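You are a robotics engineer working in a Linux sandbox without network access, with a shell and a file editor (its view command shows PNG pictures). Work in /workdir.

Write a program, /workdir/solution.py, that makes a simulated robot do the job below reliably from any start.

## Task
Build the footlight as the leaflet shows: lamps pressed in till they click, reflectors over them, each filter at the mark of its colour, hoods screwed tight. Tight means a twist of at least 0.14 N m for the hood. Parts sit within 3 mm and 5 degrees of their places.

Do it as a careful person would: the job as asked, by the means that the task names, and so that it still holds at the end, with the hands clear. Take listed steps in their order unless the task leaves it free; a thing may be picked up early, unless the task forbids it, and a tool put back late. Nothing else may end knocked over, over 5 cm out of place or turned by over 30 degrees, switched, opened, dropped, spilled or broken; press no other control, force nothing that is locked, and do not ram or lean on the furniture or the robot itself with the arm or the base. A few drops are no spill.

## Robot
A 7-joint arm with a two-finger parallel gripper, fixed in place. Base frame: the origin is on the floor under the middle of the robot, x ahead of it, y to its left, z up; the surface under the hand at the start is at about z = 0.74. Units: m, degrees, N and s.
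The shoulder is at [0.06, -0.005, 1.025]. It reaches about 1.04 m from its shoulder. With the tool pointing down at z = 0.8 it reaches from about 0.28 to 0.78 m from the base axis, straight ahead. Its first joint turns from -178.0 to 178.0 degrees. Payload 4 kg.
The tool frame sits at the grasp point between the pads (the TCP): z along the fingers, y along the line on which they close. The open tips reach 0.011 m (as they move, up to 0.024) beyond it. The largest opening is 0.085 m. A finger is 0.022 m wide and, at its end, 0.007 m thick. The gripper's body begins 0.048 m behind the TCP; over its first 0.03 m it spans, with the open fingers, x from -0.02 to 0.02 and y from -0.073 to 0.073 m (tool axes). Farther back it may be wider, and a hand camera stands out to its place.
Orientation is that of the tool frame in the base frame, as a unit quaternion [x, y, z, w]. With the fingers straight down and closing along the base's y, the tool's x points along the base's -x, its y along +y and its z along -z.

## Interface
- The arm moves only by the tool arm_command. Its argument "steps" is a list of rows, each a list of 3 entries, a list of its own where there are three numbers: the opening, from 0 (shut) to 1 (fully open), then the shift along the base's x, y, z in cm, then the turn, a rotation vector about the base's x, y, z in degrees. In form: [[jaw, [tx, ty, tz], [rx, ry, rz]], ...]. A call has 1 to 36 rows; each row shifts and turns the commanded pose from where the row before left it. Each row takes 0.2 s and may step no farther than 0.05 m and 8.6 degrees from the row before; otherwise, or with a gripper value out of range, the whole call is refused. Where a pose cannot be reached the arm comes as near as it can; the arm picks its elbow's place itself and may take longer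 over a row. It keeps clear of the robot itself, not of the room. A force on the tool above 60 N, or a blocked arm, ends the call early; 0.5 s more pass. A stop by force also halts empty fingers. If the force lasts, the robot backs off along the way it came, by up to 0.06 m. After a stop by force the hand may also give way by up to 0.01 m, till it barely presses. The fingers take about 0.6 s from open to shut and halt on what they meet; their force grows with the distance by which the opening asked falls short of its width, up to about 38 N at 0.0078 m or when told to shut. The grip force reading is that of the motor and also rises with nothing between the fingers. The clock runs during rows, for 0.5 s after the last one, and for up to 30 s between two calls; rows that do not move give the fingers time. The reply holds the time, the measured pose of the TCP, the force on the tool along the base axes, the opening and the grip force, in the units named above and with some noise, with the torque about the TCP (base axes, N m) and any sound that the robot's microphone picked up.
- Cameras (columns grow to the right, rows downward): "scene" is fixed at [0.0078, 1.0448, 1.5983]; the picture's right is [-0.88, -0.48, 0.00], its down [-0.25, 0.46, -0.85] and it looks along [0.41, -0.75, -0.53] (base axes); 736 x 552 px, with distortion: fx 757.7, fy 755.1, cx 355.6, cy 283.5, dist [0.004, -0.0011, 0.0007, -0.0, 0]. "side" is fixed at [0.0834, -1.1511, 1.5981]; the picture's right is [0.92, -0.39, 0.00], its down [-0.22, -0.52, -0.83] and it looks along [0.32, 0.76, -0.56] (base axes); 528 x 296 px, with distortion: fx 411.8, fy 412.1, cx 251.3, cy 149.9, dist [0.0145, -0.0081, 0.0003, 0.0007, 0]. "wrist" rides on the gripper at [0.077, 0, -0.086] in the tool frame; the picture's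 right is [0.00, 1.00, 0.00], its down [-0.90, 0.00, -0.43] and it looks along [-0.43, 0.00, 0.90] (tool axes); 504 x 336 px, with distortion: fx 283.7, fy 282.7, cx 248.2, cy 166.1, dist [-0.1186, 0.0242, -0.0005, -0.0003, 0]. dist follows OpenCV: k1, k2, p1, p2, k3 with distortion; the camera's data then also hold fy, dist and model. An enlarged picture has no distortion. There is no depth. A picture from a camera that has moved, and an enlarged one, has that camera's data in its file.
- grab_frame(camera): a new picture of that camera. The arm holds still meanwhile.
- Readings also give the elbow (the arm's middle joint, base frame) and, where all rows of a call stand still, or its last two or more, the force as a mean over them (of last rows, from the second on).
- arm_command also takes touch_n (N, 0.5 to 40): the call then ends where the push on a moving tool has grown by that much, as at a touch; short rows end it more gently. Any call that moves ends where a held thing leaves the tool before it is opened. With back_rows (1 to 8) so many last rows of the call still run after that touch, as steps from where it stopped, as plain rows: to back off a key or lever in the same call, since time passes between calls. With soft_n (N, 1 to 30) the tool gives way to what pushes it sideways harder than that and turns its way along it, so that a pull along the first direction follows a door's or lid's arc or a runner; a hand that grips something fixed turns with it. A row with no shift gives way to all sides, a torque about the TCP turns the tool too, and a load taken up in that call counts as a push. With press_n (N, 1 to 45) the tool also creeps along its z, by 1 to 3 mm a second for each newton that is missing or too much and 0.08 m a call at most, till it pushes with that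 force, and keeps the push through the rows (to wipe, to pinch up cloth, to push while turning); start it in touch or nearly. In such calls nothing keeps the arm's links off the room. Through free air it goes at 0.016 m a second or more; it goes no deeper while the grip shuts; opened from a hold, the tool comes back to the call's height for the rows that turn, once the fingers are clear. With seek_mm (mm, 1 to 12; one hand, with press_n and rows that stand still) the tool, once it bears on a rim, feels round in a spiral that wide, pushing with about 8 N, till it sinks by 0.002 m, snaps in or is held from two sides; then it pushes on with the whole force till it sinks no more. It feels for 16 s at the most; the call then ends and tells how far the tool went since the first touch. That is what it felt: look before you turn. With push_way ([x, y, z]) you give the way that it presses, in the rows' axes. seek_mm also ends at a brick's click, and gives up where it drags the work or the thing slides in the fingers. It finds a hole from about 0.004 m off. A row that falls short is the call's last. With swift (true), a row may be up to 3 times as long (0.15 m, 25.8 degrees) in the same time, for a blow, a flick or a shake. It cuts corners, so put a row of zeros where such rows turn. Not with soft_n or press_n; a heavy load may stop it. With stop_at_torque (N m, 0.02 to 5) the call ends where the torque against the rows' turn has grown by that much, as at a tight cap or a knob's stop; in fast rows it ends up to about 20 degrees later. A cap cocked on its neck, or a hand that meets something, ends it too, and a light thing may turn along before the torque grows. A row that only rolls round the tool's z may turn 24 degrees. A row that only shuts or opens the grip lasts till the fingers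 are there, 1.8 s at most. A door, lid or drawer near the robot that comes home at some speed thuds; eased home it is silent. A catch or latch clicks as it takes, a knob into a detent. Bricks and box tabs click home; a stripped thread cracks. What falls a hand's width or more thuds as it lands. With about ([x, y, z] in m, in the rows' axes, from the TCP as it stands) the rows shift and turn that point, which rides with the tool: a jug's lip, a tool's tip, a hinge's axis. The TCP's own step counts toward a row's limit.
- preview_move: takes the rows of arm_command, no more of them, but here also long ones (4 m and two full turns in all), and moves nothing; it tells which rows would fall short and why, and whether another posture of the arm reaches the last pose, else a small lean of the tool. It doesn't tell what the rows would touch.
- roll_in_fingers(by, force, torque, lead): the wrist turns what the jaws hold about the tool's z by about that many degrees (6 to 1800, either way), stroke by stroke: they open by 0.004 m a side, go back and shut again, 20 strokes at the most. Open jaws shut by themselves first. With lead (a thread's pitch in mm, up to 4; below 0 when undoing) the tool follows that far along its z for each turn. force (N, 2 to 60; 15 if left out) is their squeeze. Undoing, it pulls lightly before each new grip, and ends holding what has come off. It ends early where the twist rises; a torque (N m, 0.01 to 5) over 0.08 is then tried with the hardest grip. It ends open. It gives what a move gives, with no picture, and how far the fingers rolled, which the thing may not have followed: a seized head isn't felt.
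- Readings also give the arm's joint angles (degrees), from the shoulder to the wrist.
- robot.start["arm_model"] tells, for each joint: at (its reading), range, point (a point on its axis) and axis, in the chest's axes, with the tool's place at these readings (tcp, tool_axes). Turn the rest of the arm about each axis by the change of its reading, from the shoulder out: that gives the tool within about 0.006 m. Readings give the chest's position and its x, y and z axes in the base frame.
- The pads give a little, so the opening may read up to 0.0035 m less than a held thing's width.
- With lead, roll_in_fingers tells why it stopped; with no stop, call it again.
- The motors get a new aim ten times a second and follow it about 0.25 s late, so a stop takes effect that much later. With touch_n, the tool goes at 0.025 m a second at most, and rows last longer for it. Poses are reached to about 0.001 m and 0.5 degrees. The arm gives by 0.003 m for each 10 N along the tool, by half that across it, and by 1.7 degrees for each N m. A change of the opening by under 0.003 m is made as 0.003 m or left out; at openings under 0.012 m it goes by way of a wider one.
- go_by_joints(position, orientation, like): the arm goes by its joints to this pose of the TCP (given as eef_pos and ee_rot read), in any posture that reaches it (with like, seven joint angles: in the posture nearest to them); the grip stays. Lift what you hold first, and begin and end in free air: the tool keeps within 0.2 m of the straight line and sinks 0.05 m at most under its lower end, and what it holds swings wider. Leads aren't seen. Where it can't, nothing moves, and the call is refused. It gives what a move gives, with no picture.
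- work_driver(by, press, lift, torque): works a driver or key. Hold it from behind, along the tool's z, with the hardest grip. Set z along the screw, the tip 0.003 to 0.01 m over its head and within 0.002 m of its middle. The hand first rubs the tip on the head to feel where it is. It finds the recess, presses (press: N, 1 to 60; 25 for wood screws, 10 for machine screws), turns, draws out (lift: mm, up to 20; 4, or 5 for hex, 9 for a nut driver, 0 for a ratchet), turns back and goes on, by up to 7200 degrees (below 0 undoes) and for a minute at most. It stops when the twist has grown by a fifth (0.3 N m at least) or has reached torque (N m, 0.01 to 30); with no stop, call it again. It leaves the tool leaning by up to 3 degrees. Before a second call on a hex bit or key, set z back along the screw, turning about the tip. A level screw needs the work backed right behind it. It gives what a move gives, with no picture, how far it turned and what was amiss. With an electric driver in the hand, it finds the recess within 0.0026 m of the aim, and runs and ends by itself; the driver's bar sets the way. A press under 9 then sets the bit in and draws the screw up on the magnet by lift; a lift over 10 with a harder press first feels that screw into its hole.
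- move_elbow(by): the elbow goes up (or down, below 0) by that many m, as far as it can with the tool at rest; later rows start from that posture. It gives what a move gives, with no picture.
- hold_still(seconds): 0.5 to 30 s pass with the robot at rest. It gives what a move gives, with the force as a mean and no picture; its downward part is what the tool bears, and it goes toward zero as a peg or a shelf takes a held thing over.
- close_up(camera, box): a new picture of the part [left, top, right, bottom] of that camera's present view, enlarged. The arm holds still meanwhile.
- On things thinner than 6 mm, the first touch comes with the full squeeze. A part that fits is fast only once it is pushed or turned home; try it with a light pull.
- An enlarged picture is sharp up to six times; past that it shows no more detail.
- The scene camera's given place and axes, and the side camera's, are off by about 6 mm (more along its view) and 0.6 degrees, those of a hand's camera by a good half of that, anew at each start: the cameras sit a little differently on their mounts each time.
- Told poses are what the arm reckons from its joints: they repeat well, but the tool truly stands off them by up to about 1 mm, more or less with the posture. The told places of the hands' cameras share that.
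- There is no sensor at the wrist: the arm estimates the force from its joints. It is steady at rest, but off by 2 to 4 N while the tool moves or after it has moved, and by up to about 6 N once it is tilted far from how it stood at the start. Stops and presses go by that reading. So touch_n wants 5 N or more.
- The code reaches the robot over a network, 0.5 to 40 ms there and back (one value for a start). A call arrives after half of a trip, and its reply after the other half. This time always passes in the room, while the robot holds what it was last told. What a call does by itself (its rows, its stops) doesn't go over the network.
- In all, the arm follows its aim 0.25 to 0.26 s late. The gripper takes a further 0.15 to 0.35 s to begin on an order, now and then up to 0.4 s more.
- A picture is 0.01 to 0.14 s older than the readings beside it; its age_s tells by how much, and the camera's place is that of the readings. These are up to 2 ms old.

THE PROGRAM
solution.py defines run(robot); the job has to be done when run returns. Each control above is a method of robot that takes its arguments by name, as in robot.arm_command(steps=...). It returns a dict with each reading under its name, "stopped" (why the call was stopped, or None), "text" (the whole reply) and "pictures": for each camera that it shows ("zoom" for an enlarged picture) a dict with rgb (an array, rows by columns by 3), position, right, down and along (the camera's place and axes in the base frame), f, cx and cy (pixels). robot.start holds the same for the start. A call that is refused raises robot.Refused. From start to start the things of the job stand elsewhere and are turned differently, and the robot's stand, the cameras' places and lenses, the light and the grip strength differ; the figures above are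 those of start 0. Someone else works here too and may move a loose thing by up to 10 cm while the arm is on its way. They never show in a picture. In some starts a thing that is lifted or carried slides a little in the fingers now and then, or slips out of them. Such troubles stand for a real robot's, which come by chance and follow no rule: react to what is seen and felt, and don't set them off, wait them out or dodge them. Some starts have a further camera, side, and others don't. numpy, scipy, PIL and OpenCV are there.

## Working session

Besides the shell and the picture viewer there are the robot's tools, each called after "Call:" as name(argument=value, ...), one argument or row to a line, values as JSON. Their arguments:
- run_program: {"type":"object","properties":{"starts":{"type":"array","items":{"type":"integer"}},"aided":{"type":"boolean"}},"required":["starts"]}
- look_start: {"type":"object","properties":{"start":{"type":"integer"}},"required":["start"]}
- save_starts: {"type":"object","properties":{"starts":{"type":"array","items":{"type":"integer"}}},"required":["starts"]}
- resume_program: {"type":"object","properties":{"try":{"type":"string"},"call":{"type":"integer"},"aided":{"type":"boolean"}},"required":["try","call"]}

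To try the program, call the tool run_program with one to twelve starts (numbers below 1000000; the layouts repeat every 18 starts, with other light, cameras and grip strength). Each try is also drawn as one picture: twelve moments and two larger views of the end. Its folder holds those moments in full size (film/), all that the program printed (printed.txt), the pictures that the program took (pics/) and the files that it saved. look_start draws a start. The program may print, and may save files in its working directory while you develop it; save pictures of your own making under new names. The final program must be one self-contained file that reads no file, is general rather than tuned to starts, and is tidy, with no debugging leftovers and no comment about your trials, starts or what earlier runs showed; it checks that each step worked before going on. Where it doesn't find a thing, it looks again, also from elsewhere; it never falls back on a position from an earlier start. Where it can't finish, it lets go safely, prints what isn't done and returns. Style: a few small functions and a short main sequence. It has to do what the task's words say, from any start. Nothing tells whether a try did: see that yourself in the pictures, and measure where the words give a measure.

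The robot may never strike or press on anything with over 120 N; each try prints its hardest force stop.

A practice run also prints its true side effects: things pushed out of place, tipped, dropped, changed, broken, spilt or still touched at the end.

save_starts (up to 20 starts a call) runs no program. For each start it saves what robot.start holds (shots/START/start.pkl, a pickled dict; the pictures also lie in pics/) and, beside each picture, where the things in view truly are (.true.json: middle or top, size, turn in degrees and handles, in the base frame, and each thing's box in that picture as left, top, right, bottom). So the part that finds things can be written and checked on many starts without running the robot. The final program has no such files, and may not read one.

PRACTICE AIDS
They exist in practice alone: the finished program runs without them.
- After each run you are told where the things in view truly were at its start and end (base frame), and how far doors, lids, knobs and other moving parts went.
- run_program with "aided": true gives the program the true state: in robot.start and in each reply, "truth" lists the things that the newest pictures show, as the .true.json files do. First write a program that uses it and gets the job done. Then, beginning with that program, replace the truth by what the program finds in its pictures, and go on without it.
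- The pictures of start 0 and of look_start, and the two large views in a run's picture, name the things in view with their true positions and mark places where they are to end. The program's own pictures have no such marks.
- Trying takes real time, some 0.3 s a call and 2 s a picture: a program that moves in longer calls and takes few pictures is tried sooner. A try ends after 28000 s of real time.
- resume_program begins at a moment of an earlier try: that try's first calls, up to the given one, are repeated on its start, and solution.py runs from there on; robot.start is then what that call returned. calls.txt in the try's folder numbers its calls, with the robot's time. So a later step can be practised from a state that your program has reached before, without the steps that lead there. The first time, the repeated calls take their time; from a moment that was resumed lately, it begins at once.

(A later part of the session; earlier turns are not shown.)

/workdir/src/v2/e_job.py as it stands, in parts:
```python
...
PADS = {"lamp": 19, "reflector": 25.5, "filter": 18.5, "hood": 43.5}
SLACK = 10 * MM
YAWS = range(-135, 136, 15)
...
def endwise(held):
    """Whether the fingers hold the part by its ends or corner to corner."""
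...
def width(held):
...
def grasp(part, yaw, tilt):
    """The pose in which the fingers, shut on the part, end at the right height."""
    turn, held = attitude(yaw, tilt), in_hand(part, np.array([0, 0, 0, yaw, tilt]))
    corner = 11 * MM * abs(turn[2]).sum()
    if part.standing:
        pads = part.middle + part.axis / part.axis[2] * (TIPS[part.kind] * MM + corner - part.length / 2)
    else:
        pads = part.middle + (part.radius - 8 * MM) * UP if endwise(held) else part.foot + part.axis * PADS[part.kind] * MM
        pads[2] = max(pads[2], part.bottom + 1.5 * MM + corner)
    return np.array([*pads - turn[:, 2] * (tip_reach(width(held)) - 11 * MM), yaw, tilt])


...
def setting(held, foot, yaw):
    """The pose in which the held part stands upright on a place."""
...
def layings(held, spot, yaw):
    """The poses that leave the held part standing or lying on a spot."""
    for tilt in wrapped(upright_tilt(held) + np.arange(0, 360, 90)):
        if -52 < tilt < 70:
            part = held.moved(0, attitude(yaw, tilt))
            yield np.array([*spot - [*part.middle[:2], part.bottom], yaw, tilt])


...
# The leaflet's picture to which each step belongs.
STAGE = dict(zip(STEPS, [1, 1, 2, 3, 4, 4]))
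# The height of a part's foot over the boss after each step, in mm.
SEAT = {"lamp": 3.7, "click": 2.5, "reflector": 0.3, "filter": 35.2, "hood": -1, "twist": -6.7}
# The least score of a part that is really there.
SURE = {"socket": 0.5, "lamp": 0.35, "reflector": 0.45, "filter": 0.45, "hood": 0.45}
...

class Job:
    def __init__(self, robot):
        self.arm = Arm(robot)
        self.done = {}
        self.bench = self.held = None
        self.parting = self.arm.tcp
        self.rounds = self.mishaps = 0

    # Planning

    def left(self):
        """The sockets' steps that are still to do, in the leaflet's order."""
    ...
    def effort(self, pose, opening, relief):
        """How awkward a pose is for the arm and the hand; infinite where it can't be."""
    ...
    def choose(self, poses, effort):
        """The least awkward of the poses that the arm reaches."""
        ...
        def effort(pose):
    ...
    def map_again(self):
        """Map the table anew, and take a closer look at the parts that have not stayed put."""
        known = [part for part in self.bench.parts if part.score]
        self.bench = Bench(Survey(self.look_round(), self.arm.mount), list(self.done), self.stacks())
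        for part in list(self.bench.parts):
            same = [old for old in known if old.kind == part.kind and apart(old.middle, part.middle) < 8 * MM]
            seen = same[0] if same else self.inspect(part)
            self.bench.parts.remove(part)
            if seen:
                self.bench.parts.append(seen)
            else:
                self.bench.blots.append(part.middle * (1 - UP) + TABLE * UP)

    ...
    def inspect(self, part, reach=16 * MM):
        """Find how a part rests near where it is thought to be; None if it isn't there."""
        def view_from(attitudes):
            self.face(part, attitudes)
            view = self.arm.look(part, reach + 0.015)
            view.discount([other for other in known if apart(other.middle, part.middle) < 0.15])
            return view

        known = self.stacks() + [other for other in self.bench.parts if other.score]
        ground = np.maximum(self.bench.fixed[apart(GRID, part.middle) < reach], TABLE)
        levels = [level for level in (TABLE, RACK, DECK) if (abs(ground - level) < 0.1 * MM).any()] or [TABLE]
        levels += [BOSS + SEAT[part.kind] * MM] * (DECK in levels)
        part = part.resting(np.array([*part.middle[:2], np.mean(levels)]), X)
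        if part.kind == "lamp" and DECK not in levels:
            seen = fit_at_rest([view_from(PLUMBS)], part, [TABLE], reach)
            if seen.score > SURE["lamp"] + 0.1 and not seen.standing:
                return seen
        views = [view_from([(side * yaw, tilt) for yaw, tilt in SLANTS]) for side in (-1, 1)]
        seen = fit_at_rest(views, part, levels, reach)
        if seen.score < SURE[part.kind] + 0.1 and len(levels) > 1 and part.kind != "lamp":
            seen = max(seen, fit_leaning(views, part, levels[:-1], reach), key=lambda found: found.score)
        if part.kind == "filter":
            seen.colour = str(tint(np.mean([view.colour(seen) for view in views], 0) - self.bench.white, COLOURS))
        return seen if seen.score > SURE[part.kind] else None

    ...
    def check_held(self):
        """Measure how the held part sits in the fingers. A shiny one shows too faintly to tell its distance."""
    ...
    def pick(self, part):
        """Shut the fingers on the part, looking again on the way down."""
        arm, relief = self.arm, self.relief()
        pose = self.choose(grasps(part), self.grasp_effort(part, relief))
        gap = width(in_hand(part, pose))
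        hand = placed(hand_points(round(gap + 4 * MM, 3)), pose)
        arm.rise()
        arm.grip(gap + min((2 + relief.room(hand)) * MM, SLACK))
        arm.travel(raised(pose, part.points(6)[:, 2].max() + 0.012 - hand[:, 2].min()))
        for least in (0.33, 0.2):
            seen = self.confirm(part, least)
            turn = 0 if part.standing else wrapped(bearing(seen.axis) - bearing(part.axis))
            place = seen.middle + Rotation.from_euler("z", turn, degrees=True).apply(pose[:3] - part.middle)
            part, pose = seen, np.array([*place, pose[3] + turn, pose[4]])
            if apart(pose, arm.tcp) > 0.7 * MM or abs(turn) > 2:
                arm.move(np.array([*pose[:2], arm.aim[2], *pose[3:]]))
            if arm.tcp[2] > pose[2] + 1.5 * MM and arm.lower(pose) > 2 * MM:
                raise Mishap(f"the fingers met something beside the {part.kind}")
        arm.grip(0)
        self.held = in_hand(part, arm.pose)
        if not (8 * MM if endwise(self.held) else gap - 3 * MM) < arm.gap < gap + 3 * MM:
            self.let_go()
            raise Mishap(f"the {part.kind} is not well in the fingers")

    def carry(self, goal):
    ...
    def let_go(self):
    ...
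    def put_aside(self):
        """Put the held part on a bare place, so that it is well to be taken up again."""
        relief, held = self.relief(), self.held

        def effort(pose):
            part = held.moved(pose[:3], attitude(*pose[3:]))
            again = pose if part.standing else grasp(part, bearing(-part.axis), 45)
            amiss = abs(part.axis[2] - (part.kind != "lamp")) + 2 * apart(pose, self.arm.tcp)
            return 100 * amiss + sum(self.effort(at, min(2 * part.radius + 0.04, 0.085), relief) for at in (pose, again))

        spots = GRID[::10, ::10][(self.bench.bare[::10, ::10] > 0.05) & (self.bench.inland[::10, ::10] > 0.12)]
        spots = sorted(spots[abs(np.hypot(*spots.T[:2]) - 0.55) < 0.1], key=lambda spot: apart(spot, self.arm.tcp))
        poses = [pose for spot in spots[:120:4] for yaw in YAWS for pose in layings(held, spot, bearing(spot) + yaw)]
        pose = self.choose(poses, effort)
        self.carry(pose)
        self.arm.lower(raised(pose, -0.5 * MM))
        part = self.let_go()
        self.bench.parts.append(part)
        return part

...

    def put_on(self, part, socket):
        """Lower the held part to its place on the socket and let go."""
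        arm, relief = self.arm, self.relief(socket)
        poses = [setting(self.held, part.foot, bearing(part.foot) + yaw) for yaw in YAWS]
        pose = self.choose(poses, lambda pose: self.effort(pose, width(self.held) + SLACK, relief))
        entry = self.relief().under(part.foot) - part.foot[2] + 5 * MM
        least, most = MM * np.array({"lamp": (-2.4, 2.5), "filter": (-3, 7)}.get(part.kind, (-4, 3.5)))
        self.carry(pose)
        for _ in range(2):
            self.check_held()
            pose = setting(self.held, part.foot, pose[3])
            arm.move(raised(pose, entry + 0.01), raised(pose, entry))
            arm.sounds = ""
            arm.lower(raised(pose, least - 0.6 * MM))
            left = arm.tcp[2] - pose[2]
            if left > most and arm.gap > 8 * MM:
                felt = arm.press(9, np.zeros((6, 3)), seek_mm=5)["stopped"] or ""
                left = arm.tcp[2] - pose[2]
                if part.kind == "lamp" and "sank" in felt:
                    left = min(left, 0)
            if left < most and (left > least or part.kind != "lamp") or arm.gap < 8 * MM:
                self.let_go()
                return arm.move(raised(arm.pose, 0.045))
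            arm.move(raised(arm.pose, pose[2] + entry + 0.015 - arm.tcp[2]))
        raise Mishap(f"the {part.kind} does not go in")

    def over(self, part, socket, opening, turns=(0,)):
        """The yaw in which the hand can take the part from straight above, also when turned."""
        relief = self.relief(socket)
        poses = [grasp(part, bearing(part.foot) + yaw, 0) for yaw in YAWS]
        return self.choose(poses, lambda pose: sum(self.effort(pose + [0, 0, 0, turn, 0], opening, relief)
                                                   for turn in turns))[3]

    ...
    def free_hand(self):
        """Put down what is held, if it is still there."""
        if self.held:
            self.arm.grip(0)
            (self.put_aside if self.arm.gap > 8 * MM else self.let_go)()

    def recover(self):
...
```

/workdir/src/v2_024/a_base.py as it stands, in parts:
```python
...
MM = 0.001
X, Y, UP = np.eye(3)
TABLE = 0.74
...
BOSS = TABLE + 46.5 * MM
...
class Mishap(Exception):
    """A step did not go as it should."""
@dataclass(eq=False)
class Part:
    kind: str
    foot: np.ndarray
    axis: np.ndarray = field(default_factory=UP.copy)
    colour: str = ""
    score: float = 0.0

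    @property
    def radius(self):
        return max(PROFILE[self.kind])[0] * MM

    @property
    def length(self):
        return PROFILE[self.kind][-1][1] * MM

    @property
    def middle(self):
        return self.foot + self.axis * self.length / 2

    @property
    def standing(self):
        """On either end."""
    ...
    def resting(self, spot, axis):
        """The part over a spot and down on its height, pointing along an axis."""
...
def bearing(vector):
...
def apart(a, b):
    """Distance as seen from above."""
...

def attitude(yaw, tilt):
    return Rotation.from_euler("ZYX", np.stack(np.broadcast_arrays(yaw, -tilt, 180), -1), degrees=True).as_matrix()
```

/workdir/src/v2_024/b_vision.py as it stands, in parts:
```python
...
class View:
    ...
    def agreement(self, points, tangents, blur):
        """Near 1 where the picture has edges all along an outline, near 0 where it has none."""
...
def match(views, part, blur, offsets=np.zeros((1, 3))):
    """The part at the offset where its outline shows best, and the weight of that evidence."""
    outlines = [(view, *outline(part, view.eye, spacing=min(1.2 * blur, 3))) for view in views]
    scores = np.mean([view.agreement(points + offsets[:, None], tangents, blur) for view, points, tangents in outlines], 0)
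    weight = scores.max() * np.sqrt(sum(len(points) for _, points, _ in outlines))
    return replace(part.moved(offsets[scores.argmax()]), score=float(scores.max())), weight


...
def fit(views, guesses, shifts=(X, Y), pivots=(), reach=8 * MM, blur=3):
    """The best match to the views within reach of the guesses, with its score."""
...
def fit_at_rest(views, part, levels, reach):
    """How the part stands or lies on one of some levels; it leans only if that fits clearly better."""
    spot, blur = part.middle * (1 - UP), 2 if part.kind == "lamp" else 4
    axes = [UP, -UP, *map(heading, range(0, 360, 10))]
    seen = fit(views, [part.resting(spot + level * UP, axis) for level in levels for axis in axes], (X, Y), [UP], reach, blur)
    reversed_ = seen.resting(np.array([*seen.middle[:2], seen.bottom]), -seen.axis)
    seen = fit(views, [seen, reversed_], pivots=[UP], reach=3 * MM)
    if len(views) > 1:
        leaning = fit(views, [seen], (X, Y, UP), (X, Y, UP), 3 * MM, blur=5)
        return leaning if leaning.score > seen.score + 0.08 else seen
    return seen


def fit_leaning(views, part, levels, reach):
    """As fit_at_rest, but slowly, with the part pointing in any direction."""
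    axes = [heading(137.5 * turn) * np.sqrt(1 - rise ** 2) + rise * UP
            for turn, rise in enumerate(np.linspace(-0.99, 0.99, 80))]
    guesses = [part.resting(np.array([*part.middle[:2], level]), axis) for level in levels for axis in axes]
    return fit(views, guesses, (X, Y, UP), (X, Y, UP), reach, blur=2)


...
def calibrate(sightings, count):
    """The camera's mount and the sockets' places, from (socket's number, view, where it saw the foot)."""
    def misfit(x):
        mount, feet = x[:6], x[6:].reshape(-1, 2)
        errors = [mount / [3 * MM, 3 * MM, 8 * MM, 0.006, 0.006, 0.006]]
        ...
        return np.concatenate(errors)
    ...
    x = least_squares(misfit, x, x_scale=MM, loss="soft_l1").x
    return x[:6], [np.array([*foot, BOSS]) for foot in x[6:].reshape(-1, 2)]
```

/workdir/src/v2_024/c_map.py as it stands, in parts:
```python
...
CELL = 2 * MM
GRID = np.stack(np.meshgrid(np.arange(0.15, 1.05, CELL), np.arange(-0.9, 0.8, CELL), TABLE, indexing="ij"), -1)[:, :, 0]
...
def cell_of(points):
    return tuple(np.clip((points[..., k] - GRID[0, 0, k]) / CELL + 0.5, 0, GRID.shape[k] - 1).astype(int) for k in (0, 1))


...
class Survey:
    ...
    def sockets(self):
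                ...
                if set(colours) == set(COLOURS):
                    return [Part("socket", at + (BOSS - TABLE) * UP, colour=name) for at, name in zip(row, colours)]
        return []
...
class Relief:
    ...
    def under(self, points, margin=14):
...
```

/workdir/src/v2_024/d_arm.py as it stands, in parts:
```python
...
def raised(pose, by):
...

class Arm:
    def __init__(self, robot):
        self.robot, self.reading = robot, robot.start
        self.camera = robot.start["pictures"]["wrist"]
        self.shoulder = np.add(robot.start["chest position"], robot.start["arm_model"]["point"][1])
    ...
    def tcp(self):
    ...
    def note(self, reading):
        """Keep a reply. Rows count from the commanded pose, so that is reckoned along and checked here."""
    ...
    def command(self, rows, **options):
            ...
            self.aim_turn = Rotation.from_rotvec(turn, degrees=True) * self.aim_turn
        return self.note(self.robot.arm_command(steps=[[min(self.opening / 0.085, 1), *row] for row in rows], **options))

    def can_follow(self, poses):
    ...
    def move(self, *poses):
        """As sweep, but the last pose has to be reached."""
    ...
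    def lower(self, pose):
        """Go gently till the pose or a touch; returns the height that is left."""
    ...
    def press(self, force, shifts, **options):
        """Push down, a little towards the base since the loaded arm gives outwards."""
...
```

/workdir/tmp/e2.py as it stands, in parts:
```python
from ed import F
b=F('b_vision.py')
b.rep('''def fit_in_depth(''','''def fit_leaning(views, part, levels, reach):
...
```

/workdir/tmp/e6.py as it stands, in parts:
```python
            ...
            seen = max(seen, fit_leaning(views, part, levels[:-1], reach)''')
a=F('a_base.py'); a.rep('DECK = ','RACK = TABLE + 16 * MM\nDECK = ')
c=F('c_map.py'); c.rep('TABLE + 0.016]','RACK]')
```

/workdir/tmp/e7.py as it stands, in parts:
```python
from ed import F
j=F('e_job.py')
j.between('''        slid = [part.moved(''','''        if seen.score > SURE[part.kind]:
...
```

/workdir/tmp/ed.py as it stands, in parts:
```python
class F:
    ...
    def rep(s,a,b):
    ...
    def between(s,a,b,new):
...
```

View /workdir/tmp/o.png

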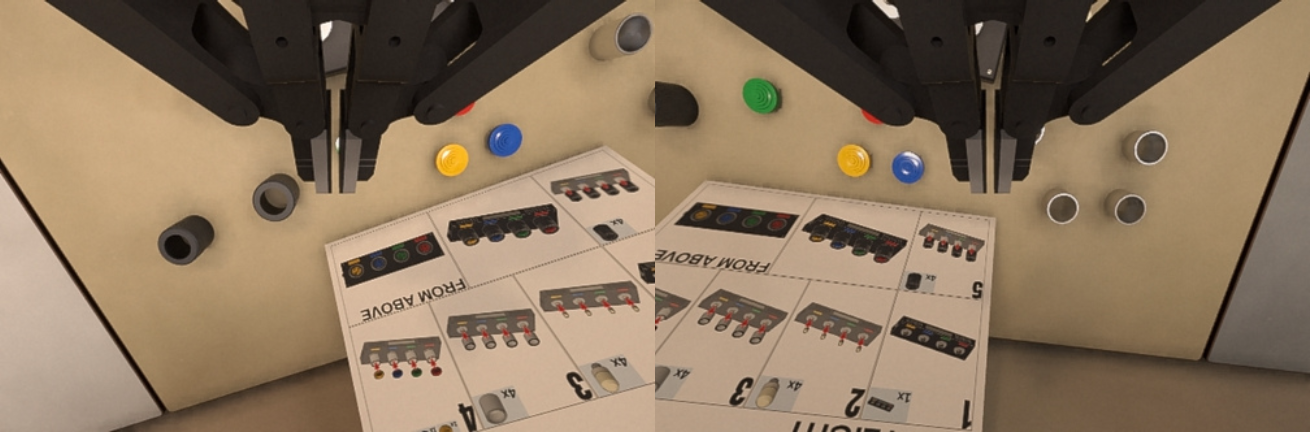

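```bash
cd /workdir/tmp; cat > e8.py <<'E'
from ed import F
b=F('b_vision.py')
b.rep('''    scores = np.mean([view.agreement(points + offsets[:, None], tangents, blur) for view, points, tangents in outlines], 0)
''','''    scores = np.mean([view.agreement(points + offsets[:, None], tangents, blur)
                      for view, points, tangents in outlines], axis=0)
''')
b.between('''    spot, blur = part.middle * (1 - UP)''','''    if len(views) > 1:''','''    axes = [UP, -UP, *map(heading, range(0, 360, 10))]
    guesses = [part.resting(at_height(part.middle, level), axis) for level in levels for axis in axes]
    seen = fit(views, guesses, (X, Y), [UP], reach, blur=2 if part.kind == "lamp" else 4)
    reverse = seen.resting(at_height(seen.middle, seen.bottom), -seen.axis)
    seen = fit(views, [seen, reverse], pivots=[UP], reach=3 * MM)
''')
b.rep('part.resting(np.array([*part.middle[:2], level]), axis)','part.resting(at_height(part.middle, level), axis)')
b.rep('[np.array([*foot, BOSS]) for foot in','[at_height(foot, BOSS) for foot in')
a=F('a_base.py')
a.rep('''def attitude(yaw''','''def at_height(point, height):
    return np.array([*point[:2], height])


def attitude(yaw''')
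c=F('c_map.py')
c.rep('''    return tuple(np.clip((points[..., k] - GRID[0, 0, k]) / CELL + 0.5, 0, GRID.shape[k] - 1).astype(int) for k in (0, 1))
''','''    cells = ((points - GRID[0, 0]) / CELL + 0.5).astype(int)
    return tuple(np.clip(cells[..., k], 0, GRID.shape[k] - 1) for k in (0, 1))
''')
c.rep('Part("socket", at + (BOSS - TABLE) * UP, colour=name)','Part("socket", at_height(at, BOSS), colour=name)')
d=F('d_arm.py')
d.rep('''        return self.note(self.robot.arm_command(steps=[[min(self.opening / 0.085, 1), *row] for row in rows], **options))
''','''        steps = [[min(self.opening / WIDEST, 1), *row] for row in rows]
        return self.note(self.robot.arm_command(steps=steps, **options))
''')
d.rep('STILL = ','WIDEST = 0.085\nSTILL = ')
j=F('e_job.py')
j.s=j.s.replace('0.085','WIDEST')
j.rep('[1, 1, 2, 3, 4, 4]','[2, 2, 3, 4, 5, 5]')
j.rep('''        pads = part.middle + (part.radius - 8 * MM) * UP if endwise(held) else part.foot + part.axis * PADS[part.kind] * MM
''','''        ends, flanks = part.middle + (part.radius - 8 * MM) * UP, part.foot + part.axis * PADS[part.kind] * MM
        pads = ends if endwise(held) else flanks
''')
j.rep('''        spots = GRID[::10, ::10][(self.bench.bare[::10, ::10] > 0.05) & (self.bench.inland[::10, ::10] > 0.12)]
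        spots = sorted(spots[abs(np.hypot(*spots.T[:2]) - 0.55) < 0.1], key=lambda spot: apart(spot, self.arm.tcp))
''','''        handy = (self.bench.bare > 0.05) & (self.bench.inland > 0.12) & (abs(apart(GRID, 0 * UP) - 0.55) < 0.1)
        spots = sorted(GRID[::10, ::10][handy[::10, ::10]], key=lambda spot: apart(spot, self.arm.tcp))
''')
j.rep('''            return 100 * amiss + sum(self.effort(at, min(2 * part.radius + 0.04, WIDEST), relief) for at in (pose, again))
''','''            opening = min(2 * part.radius + 0.04, WIDEST)
            return 100 * amiss + self.effort(pose, opening, relief) + self.effort(again, opening, relief)
''')
j.rep('part.middle * (1 - UP) + TABLE * UP','at_height(part.middle, TABLE)')
j.rep('np.array([*part.middle[:2], np.mean(levels)])','at_height(part.middle, np.mean(levels))')
j.rep('''yield np.array([*spot - [*part.middle[:2], part.bottom], yaw, tilt])''','''yield np.array([*spot - at_height(part.middle, part.bottom), yaw, tilt])''')
j.between('''    def put_on(self''','''    def over(''','''    def insert(self, pose):
        """Lower the held part to its pose, feeling round if it lands on a rim; tells whether it can be let go."""
        arm, kind = self.arm, self.held.kind
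        least, most = MM * np.array(DEPTHS[kind])
        arm.sounds = ""
        left = arm.lower(raised(pose, least - 0.6 * MM)) + least - 0.6 * MM
        if left > most and arm.gripping:
            felt = arm.press(9, np.zeros((6, 3)), seek_mm=5)["stopped"] or ""
            left = arm.tcp[2] - pose[2]
            if kind == "lamp" and "sank" in felt:
                left = min(left, 0)
        return not arm.gripping or left < most and (left > least or kind != "lamp")

    def put_on(self, part, socket):
        """Bring the held part to its place on the socket and let go."""
        arm, relief = self.arm, self.relief(socket)
        poses = [setting(self.held, part.foot, bearing(part.foot) + yaw) for yaw in YAWS]
        pose = self.choose(poses, lambda pose: self.effort(pose, width(self.held) + SLACK, relief))
        entry = self.relief().under(part.foot) - part.foot[2] + 5 * MM
        self.carry(pose)
        for _ in range(2):
            self.check_held()
            pose = setting(self.held, part.foot, pose[3])
            arm.move(raised(pose, entry + 0.01), raised(pose, entry))
            if self.insert(pose):
                self.let_go()
                return arm.move(raised(arm.pose, 0.045))
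            arm.move(raised(arm.pose, pose[2] + entry + 0.015 - arm.tcp[2]))
        raise Mishap(f"the {part.kind} does not go in")

''')
j.rep('''# The least score''','''# How far under and over that height a part may stop when it is put on, in mm.
DEPTHS = {"lamp": (-2.4, 2.5), "reflector": (-4, 3.5), "filter": (-3, 7), "hood": (-4, 3.5)}
# The least score''')
j.rep('''            (self.put_aside if self.arm.gap > 8 * MM else self.let_go)()
''','''            if self.arm.gripping:
                self.put_aside()
            else:
                self.let_go()
''')
d.rep('''    @property
    def wound''','''    @property
    def gripping(self):
        """Whether something keeps the shut fingers apart."""
        return self.gap > 8 * MM

    @property
    def wound''')
j.rep('''        if not (8 * MM if endwise(self.held) else gap - 3 * MM) < arm.gap < gap + 3 * MM:
''','''        if not (arm.gripping if endwise(self.held) else abs(arm.gap - gap) < 3 * MM):
''')
j.rep('''class Job:
''','''class Job:
    """Knows each socket's finished steps, the map of the table, and the held part in the tool frame."""

''')
d.rep('''class Arm:
''','''class Arm:
    """Moves the robot by absolute poses, and keeps its last reading."""

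''')
a.rep('''class Part:
''','''class Part:
    """A round part. Its score tells how well a picture bore out its pose; 0 means that it is a guess."""

''')
E
python3 e8.py; cd ..; ./build.sh dev 0.25; awk 'length>120{print FILENAME":"FNR": "length}' src/v2/[a-y]_*.py; cd tmp; python3 s26.py 34 36; wc -l ../src/v2/[a-y]_*.py | tail -1
```

```text
34 16 l:r14R l:r14Re1.0 l:r4R | close lamps failing 0/12
35 14 l:r14R l:r6Re0.9 | close lamps failing 0/12
 1241 total
```

Call:
run_program(
  starts=[38,44,45,47,50,53,58,62],
)

```text
start 38: the program ran to its end; ended at 94 s after 64 calls; force stops 0; side effects: fl lamp0 is still touched; picture: runs/025_start38/film.png
truly, at the start (base frame, m): footlight housing middle [0.495, -0.167, 0.768], turned -59.0 degrees; reflector middle [0.565, 0.284, 0.76], turned 56.0 degrees; red filter middle [0.73, -0.124, 0.75], turned -148.0 degrees; reflector middle [0.671, 0.11, 0.76], turned -89.0 degrees; green filter middle [0.691, -0.288, 0.75], turned -85.0 degrees; reflector middle [0.707, 0.243, 0.76], turned -1.0 degrees; blue filter middle [0.743, 0.04, 0.75], turned 15.0 degrees; reflector middle [0.878, 0.102, 0.76], turned -23.0 degrees; yellow filter middle [0.73, -0.212, 0.75], turned -56.0 degrees; lamp middle [0.393, 0.095, 0.748], turned -9.0 degrees; hood middle [0.497, -0.406, 0.77], turned 76.0 degrees; lamp middle [0.528, 0.082, 0.748], turned -120.0 degrees; hood middle [0.491, -0.499, 0.77], turned 91.0 degrees; lamp middle [0.593, 0.111, 0.763], turned -92.0 degrees; hood middle [0.677, -0.408, 0.77], turned 28.0 degrees; lamp middle [0.592, 0.066, 0.763], turned -92.0 degrees
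truly, at the end (base frame, m): footlight housing middle [0.495, -0.167, 0.768], turned -59.0 degrees; reflector middle [0.565, 0.284, 0.76], turned 56.0 degrees; red filter middle [0.73, -0.124, 0.75], turned -148.0 degrees; reflector middle [0.671, 0.11, 0.76], turned -89.0 degrees; green filter middle [0.691, -0.288, 0.75], turned -85.0 degrees; reflector middle [0.707, 0.243, 0.76], turned -1.0 degrees; blue filter middle [0.743, 0.04, 0.75], turned 15.0 degrees; reflector middle [0.878, 0.102, 0.76], turned -23.0 degrees; yellow filter middle [0.73, -0.212, 0.75], turned -56.0 degrees; lamp middle [0.393, 0.095, 0.748], turned -173.0 degrees; hood middle [0.497, -0.406, 0.77], turned 76.0 degrees; lamp middle [0.528, 0.082, 0.748], turned -120.0 degrees; hood middle [0.491, -0.499, 0.77], turned 91.0 degrees; lamp middle [0.593, 0.111, 0.763], turned -92.0 degrees; hood middle [0.677, -0.408, 0.77], turned 28.0 degrees; lamp middle [0.592, 0.066, 0.763], turned -92.0 degrees
~~^^^^^^
  File "solution.py", line 1302, in g
    r = f(s, *a, **k)
  File "solution.py", line 990, in carry
    for way in self.ways(goal)[:20]:
               ~~~~~~~~~^^^^^^
  File "solution.py", line 1302, in g
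    r = f(s, *a, **k)
  File "solution.py", line 845, in ways
    falls += 0.1 * (self.bench.fixed[cell_of(way)] > 0)
                                     ~~~~~~~^^^^^
  File "solution.py", line 309, in cell_of
    cells = ((points - GRID[0, 0]) / CELL + 0.5).astype(int)
              ~~~~~~~^~~~~~~~~~~~
ValueError: operands could not be broadcast together with shapes (20,5) (3,) 

real 121 s, cpu 24 s

start 44: the program ran to its end; ended at 98 s after 64 calls; force stops 0; side effects: fl lamp2 is still touched; picture: runs/025_start44/film.png
truly, at the start (base frame, m): footlight housing middle [0.504, -0.21, 0.768], turned 71.0 degrees; reflector middle [0.59, 0.121, 0.76], turned 47.0 degrees; red filter middle [0.659, -0.157, 0.75], turned -3.0 degrees; reflector middle [0.625, 0.029, 0.76], turned 25.0 degrees; green filter middle [0.726, -0.315, 0.75], turned -85.0 degrees; reflector middle [0.646, 0.206, 0.76], turned 84.0 degrees; blue filter middle [0.689, -0.057, 0.75], turned 91.0 degrees; reflector middle [0.72, 0.115, 0.76], turned 114.0 degrees; yellow filter middle [0.661, -0.275, 0.75], turned -97.0 degrees; lamp middle [0.471, 0.262, 0.748], turned -23.0 degrees; hood middle [0.364, -0.493, 0.77], turned -78.0 degrees; lamp middle [0.515, 0.13, 0.763], turned -93.0 degrees; hood middle [0.478, -0.495, 0.77], turned -124.0 degrees; lamp middle [0.304, 0.028, 0.748], turned 51.0 degrees; hood middle [0.613, -0.468, 0.77], turned -58.0 degrees; lamp middle [0.349, 0.03, 0.748], turned -64.0 degrees
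truly, at the end (base frame, m): footlight housing middle [0.504, -0.21, 0.768], turned 71.0 degrees; reflector middle [0.59, 0.121, 0.76], turned 47.0 degrees; red filter middle [0.659, -0.157, 0.75], turned -3.0 degrees; reflector middle [0.625, 0.029, 0.76], turned 25.0 degrees; green filter middle [0.726, -0.315, 0.75], turned -85.0 degrees; reflector middle [0.646, 0.206, 0.76], turned 84.0 degrees; blue filter middle [0.689, -0.057, 0.75], turned 91.0 degrees; reflector middle [0.72, 0.115, 0.76], turned 114.0 degrees; yellow filter middle [0.661, -0.275, 0.75], turned -97.0 degrees; lamp middle [0.471, 0.262, 0.748], turned -23.0 degrees; hood middle [0.364, -0.493, 0.77], turned -78.0 degrees; lamp middle [0.515, 0.13, 0.763], turned -93.0 degrees; hood middle [0.478, -0.495, 0.77], turned -124.0 degrees; lamp middle [0.304, 0.028, 0.748], turned 149.0 degrees; hood middle [0.613, -0.468, 0.77], turned -58.0 degrees; lamp middle [0.349, 0.03, 0.748], turned -64.0 degrees
~~^^^^^^
  File "solution.py", line 1302, in g
    r = f(s, *a, **k)
  File "solution.py", line 990, in carry
    for way in self.ways(goal)[:20]:
               ~~~~~~~~~^^^^^^
  File "solution.py", line 1302, in g
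    r = f(s, *a, **k)
  File "solution.py", line 845, in ways
    falls += 0.1 * (self.bench.fixed[cell_of(way)] > 0)
                                     ~~~~~~~^^^^^
  File "solution.py", line 309, in cell_of
    cells = ((points - GRID[0, 0]) / CELL + 0.5).astype(int)
              ~~~~~~~^~~~~~~~~~~~
ValueError: operands could not be broadcast together with shapes (14,5) (3,) 

real 120 s, cpu 22 s

start 45: the program ran to its end; ended at 111 s after 73 calls; force stops 0; side effects: fl lamp3 is still touched; picture: runs/025_start45/film.png
truly, at the start (base frame, m): footlight housing middle [0.543, -0.213, 0.768], turned -92.0 degrees; reflector middle [0.664, 0.287, 0.76], turned 118.0 degrees; red filter middle [0.694, -0.115, 0.75], turned -87.0 degrees; reflector middle [0.654, 0.101, 0.76], turned -149.0 degrees; green filter middle [0.659, -0.306, 0.75], turned -111.0 degrees; reflector middle [0.758, 0.191, 0.76], turned -17.0 degrees; blue filter middle [0.658, -0.019, 0.75], turned 108.0 degrees; reflector middle [0.794, 0.098, 0.76], turned 35.0 degrees; yellow filter middle [0.696, -0.195, 0.75], turned -139.0 degrees; lamp middle [0.649, 0.046, 0.748], turned 177.0 degrees; hood middle [0.391, -0.391, 0.77], turned -99.0 degrees; lamp middle [0.469, 0.043, 0.748], turned -44.0 degrees; hood middle [0.403, -0.502, 0.77], turned 150.0 degrees; lamp middle [0.58, 0.06, 0.748], turned 148.0 degrees; hood middle [0.697, -0.458, 0.77], turned -76.0 degrees; lamp middle [0.444, -0.034, 0.748], turned 6.0 degrees
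truly, at the end (base frame, m): footlight housing middle [0.543, -0.213, 0.768], turned -92.0 degrees; reflector middle [0.664, 0.287, 0.76], turned 118.0 degrees; red filter middle [0.694, -0.115, 0.75], turned -87.0 degrees; reflector middle [0.654, 0.101, 0.76], turned -149.0 degrees; green filter middle [0.659, -0.306, 0.75], turned -111.0 degrees; reflector middle [0.758, 0.191, 0.76], turned -17.0 degrees; blue filter middle [0.658, -0.019, 0.75], turned 108.0 degrees; reflector middle [0.794, 0.098, 0.76], turned 35.0 degrees; yellow filter middle [0.696, -0.195, 0.75], turned -139.0 degrees; lamp middle [0.649, 0.046, 0.748], turned 177.0 degrees; hood middle [0.391, -0.391, 0.77], turned -99.0 degrees; lamp middle [0.469, 0.043, 0.748], turned -44.0 degrees; hood middle [0.403, -0.502, 0.77], turned 150.0 degrees; lamp middle [0.58, 0.06, 0.748], turned 148.0 degrees; hood middle [0.697, -0.458, 0.77], turned -76.0 degrees; lamp middle [0.444, -0.034, 0.748], turned 92.0 degrees
~~^^^^^^
  File "solution.py", line 1302, in g
    r = f(s, *a, **k)
  File "solution.py", line 990, in carry
    for way in self.ways(goal)[:20]:
               ~~~~~~~~~^^^^^^
  File "solution.py", line 1302, in g
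    r = f(s, *a, **k)
  File "solution.py", line 845, in ways
    falls += 0.1 * (self.bench.fixed[cell_of(way)] > 0)
                                     ~~~~~~~^^^^^
  File "solution.py", line 309, in cell_of
    cells = ((points - GRID[0, 0]) / CELL + 0.5).astype(int)
              ~~~~~~~^~~~~~~~~~~~
ValueError: operands could not be broadcast together with shapes (18,5) (3,) 

real 136 s, cpu 28 s

start 47: the program ran to its end; ended at 97 s after 65 calls; force stops 0; side effects: fl lamp1 is still touched; picture: runs/025_start47/film.png
truly, at the start (base frame, m): footlight housing middle [0.531, -0.29, 0.768], turned -90.0 degrees; reflector middle [0.63, 0.174, 0.76], turned 138.0 degrees; red filter middle [0.637, -0.231, 0.75], turned -85.0 degrees; reflector middle [0.611, -0.017, 0.76], turned -130.0 degrees; green filter middle [0.712, -0.456, 0.75], turned -34.0 degrees; reflector middle [0.76, 0.035, 0.76], turned 62.0 degrees; blue filter middle [0.645, -0.122, 0.75], turned -69.0 degrees; reflector middle [0.73, -0.079, 0.76], turned 99.0 degrees; yellow filter middle [0.67, -0.362, 0.75], turned -28.0 degrees; lamp middle [0.6, 0.096, 0.748], turned 167.0 degrees; hood middle [0.461, -0.539, 0.77], turned 7.0 degrees; lamp middle [0.37, -0.043, 0.748], turned -86.0 degrees; hood middle [0.402, -0.649, 0.77], turned 98.0 degrees; lamp middle [0.584, -0.075, 0.748], turned 59.0 degrees; hood middle [0.577, -0.562, 0.77], turned 170.0 degrees; lamp middle [0.37, -0.186, 0.748], turned 163.0 degrees
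truly, at the end (base frame, m): footlight housing middle [0.531, -0.29, 0.768], turned -90.0 degrees; reflector middle [0.63, 0.174, 0.76], turned 138.0 degrees; red filter middle [0.637, -0.231, 0.75], turned -85.0 degrees; reflector middle [0.611, -0.017, 0.76], turned -130.0 degrees; green filter middle [0.712, -0.456, 0.75], turned -34.0 degrees; reflector middle [0.76, 0.035, 0.76], turned 62.0 degrees; blue filter middle [0.645, -0.122, 0.75], turned -69.0 degrees; reflector middle [0.73, -0.079, 0.76], turned 99.0 degrees; yellow filter middle [0.67, -0.362, 0.75], turned -28.0 degrees; lamp middle [0.6, 0.096, 0.748], turned 167.0 degrees; hood middle [0.461, -0.539, 0.77], turned 7.0 degrees; lamp middle [0.37, -0.043, 0.748], turned 2.0 degrees; hood middle [0.402, -0.649, 0.77], turned 98.0 degrees; lamp middle [0.584, -0.075, 0.748], turned 59.0 degrees; hood middle [0.577, -0.562, 0.77], turned 170.0 degrees; lamp middle [0.37, -0.186, 0.748], turned 163.0 degrees
~~^^^^^^
  File "solution.py", line 1302, in g
    r = f(s, *a, **k)
  File "solution.py", line 990, in carry
    for way in self.ways(goal)[:20]:
               ~~~~~~~~~^^^^^^
  File "solution.py", line 1302, in g
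    r = f(s, *a, **k)
  File "solution.py", line 845, in ways
    falls += 0.1 * (self.bench.fixed[cell_of(way)] > 0)
                                     ~~~~~~~^^^^^
  File "solution.py", line 309, in cell_of
    cells = ((points - GRID[0, 0]) / CELL + 0.5).astype(int)
              ~~~~~~~^~~~~~~~~~~~
ValueError: operands could not be broadcast together with shapes (18,5) (3,) 

real 124 s, cpu 23 s

start 50: the program ran to its end; ended at 92 s after 64 calls; force stops 0; side effects: fl lamp2 is still touched; picture: runs/025_start50/film.png
truly, at the start (base frame, m): footlight housing middle [0.468, -0.221, 0.768], turned -160.0 degrees; reflector middle [0.659, 0.188, 0.76], turned 154.0 degrees; red filter middle [0.735, -0.208, 0.75], turned -10.0 degrees; reflector middle [0.639, -0.036, 0.76], turned 165.0 degrees; green filter middle [0.749, -0.355, 0.75], turned 109.0 degrees; reflector middle [0.862, 0.131, 0.76], turned -13.0 degrees; blue filter middle [0.765, -0.132, 0.75], turned 158.0 degrees; reflector middle [0.726, -0.014, 0.76], turned -16.0 degrees; yellow filter middle [0.711, -0.287, 0.75], turned -97.0 degrees; lamp middle [0.477, 0.195, 0.748], turned 13.0 degrees; hood middle [0.37, -0.436, 0.77], turned -80.0 degrees; lamp middle [0.671, 0.116, 0.748], turned -136.0 degrees; hood middle [0.4, -0.628, 0.77], turned -93.0 degrees; lamp middle [0.467, -0.029, 0.748], turned -21.0 degrees; hood middle [0.657, -0.391, 0.77], turned -107.0 degrees; lamp middle [0.548, -0.071, 0.748], turned 144.0 degrees
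truly, at the end (base frame, m): footlight housing middle [0.468, -0.221, 0.768], turned -160.0 degrees; reflector middle [0.659, 0.188, 0.76], turned 154.0 degrees; red filter middle [0.735, -0.208, 0.75], turned -10.0 degrees; reflector middle [0.639, -0.036, 0.76], turned 165.0 degrees; green filter middle [0.749, -0.355, 0.75], turned 109.0 degrees; reflector middle [0.862, 0.131, 0.76], turned -13.0 degrees; blue filter middle [0.765, -0.132, 0.75], turned 158.0 degrees; reflector middle [0.726, -0.014, 0.76], turned -16.0 degrees; yellow filter middle [0.711, -0.287, 0.75], turned -97.0 degrees; lamp middle [0.477, 0.195, 0.748], turned 13.0 degrees; hood middle [0.37, -0.436, 0.77], turned -80.0 degrees; lamp middle [0.671, 0.116, 0.748], turned -136.0 degrees; hood middle [0.4, -0.628, 0.77], turned -93.0 degrees; lamp middle [0.467, -0.029, 0.748], turned -172.0 degrees; hood middle [0.657, -0.391, 0.77], turned -107.0 degrees; lamp middle [0.548, -0.071, 0.748], turned 144.0 degrees
~~^^^^^^
  File "solution.py", line 1302, in g
    r = f(s, *a, **k)
  File "solution.py", line 990, in carry
    for way in self.ways(goal)[:20]:
               ~~~~~~~~~^^^^^^
  File "solution.py", line 1302, in g
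    r = f(s, *a, **k)
  File "solution.py", line 845, in ways
    falls += 0.1 * (self.bench.fixed[cell_of(way)] > 0)
                                     ~~~~~~~^^^^^
  File "solution.py", line 309, in cell_of
    cells = ((points - GRID[0, 0]) / CELL + 0.5).astype(int)
              ~~~~~~~^~~~~~~~~~~~
ValueError: operands could not be broadcast together with shapes (19,5) (3,) 

real 124 s, cpu 23 s

start 53: the program ran to its end; ended at 91 s after 63 calls; force stops 0; side effects: fl lamp0 is still touched; picture: runs/025_start53/film.png
truly, at the start (base frame, m): footlight housing middle [0.552, -0.191, 0.768], turned -89.0 degrees; reflector middle [0.597, 0.119, 0.76], turned -160.0 degrees; red filter middle [0.682, -0.131, 0.75], turned -84.0 degrees; reflector middle [0.617, 0.044, 0.76], turned -178.0 degrees; green filter middle [0.667, -0.375, 0.75], turned -85.0 degrees; reflector middle [0.736, 0.153, 0.76], turned 68.0 degrees; blue filter middle [0.714, -0.061, 0.75], turned -110.0 degrees; reflector middle [0.756, 0.068, 0.76], turned -71.0 degrees; yellow filter middle [0.669, -0.304, 0.75], turned -103.0 degrees; lamp middle [0.368, 0.064, 0.748], turned -105.0 degrees; hood middle [0.447, -0.452, 0.77], turned 8.0 degrees; lamp middle [0.482, 0.146, 0.748], turned 59.0 degrees; hood middle [0.503, -0.622, 0.77], turned -50.0 degrees; lamp middle [0.383, 0.129, 0.748], turned 20.0 degrees; hood middle [0.608, -0.514, 0.77], turned -91.0 degrees; lamp middle [0.44, -0.067, 0.748], turned -177.0 degrees
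truly, at the end (base frame, m): footlight housing middle [0.552, -0.191, 0.768], turned -89.0 degrees; reflector middle [0.597, 0.119, 0.76], turned -160.0 degrees; red filter middle [0.682, -0.131, 0.75], turned -84.0 degrees; reflector middle [0.617, 0.044, 0.76], turned -178.0 degrees; green filter middle [0.667, -0.375, 0.75], turned -85.0 degrees; reflector middle [0.736, 0.153, 0.76], turned 68.0 degrees; blue filter middle [0.714, -0.061, 0.75], turned -110.0 degrees; reflector middle [0.756, 0.068, 0.76], turned -71.0 degrees; yellow filter middle [0.669, -0.304, 0.75], turned -103.0 degrees; lamp middle [0.368, 0.063, 0.748], turned 171.0 degrees; hood middle [0.447, -0.452, 0.77], turned 8.0 degrees; lamp middle [0.482, 0.146, 0.748], turned 59.0 degrees; hood middle [0.503, -0.622, 0.77], turned -50.0 degrees; lamp middle [0.383, 0.129, 0.748], turned 20.0 degrees; hood middle [0.608, -0.514, 0.77], turned -91.0 degrees; lamp middle [0.44, -0.067, 0.748], turned -177.0 degrees
~~^^^^^^
  File "solution.py", line 1302, in g
    r = f(s, *a, **k)
  File "solution.py", line 990, in carry
    for way in self.ways(goal)[:20]:
               ~~~~~~~~~^^^^^^
  File "solution.py", line 1302, in g
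    r = f(s, *a, **k)
  File "solution.py", line 845, in ways
    falls += 0.1 * (self.bench.fixed[cell_of(way)] > 0)
                                     ~~~~~~~^^^^^
  File "solution.py", line 309, in cell_of
    cells = ((points - GRID[0, 0]) / CELL + 0.5).astype(int)
              ~~~~~~~^~~~~~~~~~~~
ValueError: operands could not be broadcast together with shapes (24,5) (3,) 

real 122 s, cpu 22 s

start 58: the program ran to its end; ended at 94 s after 67 calls; force stops 0; side effects: fl lamp0 is still touched; picture: runs/025_start58/film.png
truly, at the start (base frame, m): footlight housing middle [0.439, -0.279, 0.768], turned -2.0 degrees; reflector middle [0.6, 0.084, 0.76], turned 41.0 degrees; red filter middle [0.69, -0.26, 0.75], turned 134.0 degrees; reflector middle [0.589, -0.023, 0.76], turned -109.0 degrees; green filter middle [0.706, -0.501, 0.75], turned 173.0 degrees; reflector middle [0.735, 0.103, 0.76], turned -104.0 degrees; blue filter middle [0.699, -0.144, 0.75], turned -122.0 degrees; reflector middle [0.744, 0.002, 0.76], turned 14.0 degrees; yellow filter middle [0.669, -0.343, 0.75], turned -119.0 degrees; lamp middle [0.333, 0.026, 0.748], turned 33.0 degrees; hood middle [0.434, -0.399, 0.77], turned -173.0 degrees; lamp middle [0.438, -0.01, 0.748], turned -169.0 degrees; hood middle [0.478, -0.626, 0.77], turned 117.0 degrees; lamp middle [0.511, -0.004, 0.763], turned -91.0 degrees; hood middle [0.552, -0.517, 0.77], turned 64.0 degrees; lamp middle [0.437, -0.088, 0.748], turned 155.0 degrees
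truly, at the end (base frame, m): footlight housing middle [0.439, -0.279, 0.768], turned -2.0 degrees; reflector middle [0.6, 0.084, 0.76], turned 41.0 degrees; red filter middle [0.69, -0.26, 0.75], turned 134.0 degrees; reflector middle [0.589, -0.023, 0.76], turned -109.0 degrees; green filter middle [0.706, -0.501, 0.75], turned 173.0 degrees; reflector middle [0.735, 0.103, 0.76], turned -104.0 degrees; blue filter middle [0.699, -0.144, 0.75], turned -122.0 degrees; reflector middle [0.744, 0.002, 0.76], turned 14.0 degrees; yellow filter middle [0.669, -0.343, 0.75], turned -119.0 degrees; lamp middle [0.333, 0.027, 0.748], turned -49.0 degrees; hood middle [0.434, -0.399, 0.77], turned -173.0 degrees; lamp middle [0.438, -0.01, 0.748], turned -169.0 degrees; hood middle [0.478, -0.626, 0.77], turned 117.0 degrees; lamp middle [0.511, -0.004, 0.763], turned -91.0 degrees; hood middle [0.552, -0.517, 0.77], turned 64.0 degrees; lamp middle [0.437, -0.088, 0.748], turned 155.0 degrees
~~^^^^^^
  File "solution.py", line 1302, in g
    r = f(s, *a, **k)
  File "solution.py", line 990, in carry
    for way in self.ways(goal)[:20]:
               ~~~~~~~~~^^^^^^
  File "solution.py", line 1302, in g
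    r = f(s, *a, **k)
  File "solution.py", line 845, in ways
    falls += 0.1 * (self.bench.fixed[cell_of(way)] > 0)
                                     ~~~~~~~^^^^^
  File "solution.py", line 309, in cell_of
    cells = ((points - GRID[0, 0]) / CELL + 0.5).astype(int)
              ~~~~~~~^~~~~~~~~~~~
ValueError: operands could not be broadcast together with shapes (20,5) (3,) 

real 122 s, cpu 23 s

start 62: the program ran to its end; ended at 92 s after 64 calls; force stops 0; side effects: fl lamp2 is still touched; picture: runs/025_start62/film.png
truly, at the start (base frame, m): footlight housing middle [0.504, -0.21, 0.768], turned 71.0 degrees; reflector middle [0.59, 0.121, 0.76], turned 47.0 degrees; red filter middle [0.659, -0.157, 0.75], turned -3.0 degrees; reflector middle [0.625, 0.029, 0.76], turned 25.0 degrees; green filter middle [0.726, -0.315, 0.75], turned -85.0 degrees; reflector middle [0.646, 0.206, 0.76], turned 84.0 degrees; blue filter middle [0.689, -0.057, 0.75], turned 91.0 degrees; reflector middle [0.72, 0.115, 0.76], turned 114.0 degrees; yellow filter middle [0.661, -0.275, 0.75], turned -97.0 degrees; lamp middle [0.471, 0.262, 0.748], turned -23.0 degrees; hood middle [0.364, -0.493, 0.77], turned -78.0 degrees; lamp middle [0.515, 0.13, 0.763], turned -93.0 degrees; hood middle [0.478, -0.495, 0.77], turned -124.0 degrees; lamp middle [0.304, 0.028, 0.748], turned 51.0 degrees; hood middle [0.613, -0.468, 0.77], turned -58.0 degrees; lamp middle [0.349, 0.03, 0.748], turned -64.0 degrees
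truly, at the end (base frame, m): footlight housing middle [0.504, -0.21, 0.768], turned 71.0 degrees; reflector middle [0.59, 0.121, 0.76], turned 47.0 degrees; red filter middle [0.659, -0.157, 0.75], turned -3.0 degrees; reflector middle [0.625, 0.029, 0.76], turned 25.0 degrees; green filter middle [0.726, -0.315, 0.75], turned -85.0 degrees; reflector middle [0.646, 0.206, 0.76], turned 84.0 degrees; blue filter middle [0.689, -0.057, 0.75], turned 91.0 degrees; reflector middle [0.72, 0.115, 0.76], turned 114.0 degrees; yellow filter middle [0.661, -0.275, 0.75], turned -97.0 degrees; lamp middle [0.471, 0.262, 0.748], turned -23.0 degrees; hood middle [0.364, -0.493, 0.77], turned -78.0 degrees; lamp middle [0.515, 0.13, 0.763], turned -93.0 degrees; hood middle [0.478, -0.495, 0.77], turned -124.0 degrees; lamp middle [0.304, 0.03, 0.748], turned -46.0 degrees; hood middle [0.613, -0.468, 0.77], turned -58.0 degrees; lamp middle [0.349, 0.03, 0.748], turned -64.0 degrees
~~^^^^^^
  File "solution.py", line 1302, in g
    r = f(s, *a, **k)
  File "solution.py", line 990, in carry
    for way in self.ways(goal)[:20]:
               ~~~~~~~~~^^^^^^
  File "solution.py", line 1302, in g
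    r = f(s, *a, **k)
  File "solution.py", line 845, in ways
    falls += 0.1 * (self.bench.fixed[cell_of(way)] > 0)
                                     ~~~~~~~^^^^^
  File "solution.py", line 309, in cell_of
    cells = ((points - GRID[0, 0]) / CELL + 0.5).astype(int)
              ~~~~~~~^~~~~~~~~~~~
ValueError: operands could not be broadcast together with shapes (14,5) (3,) 

real 115 s, cpu 23 s
```

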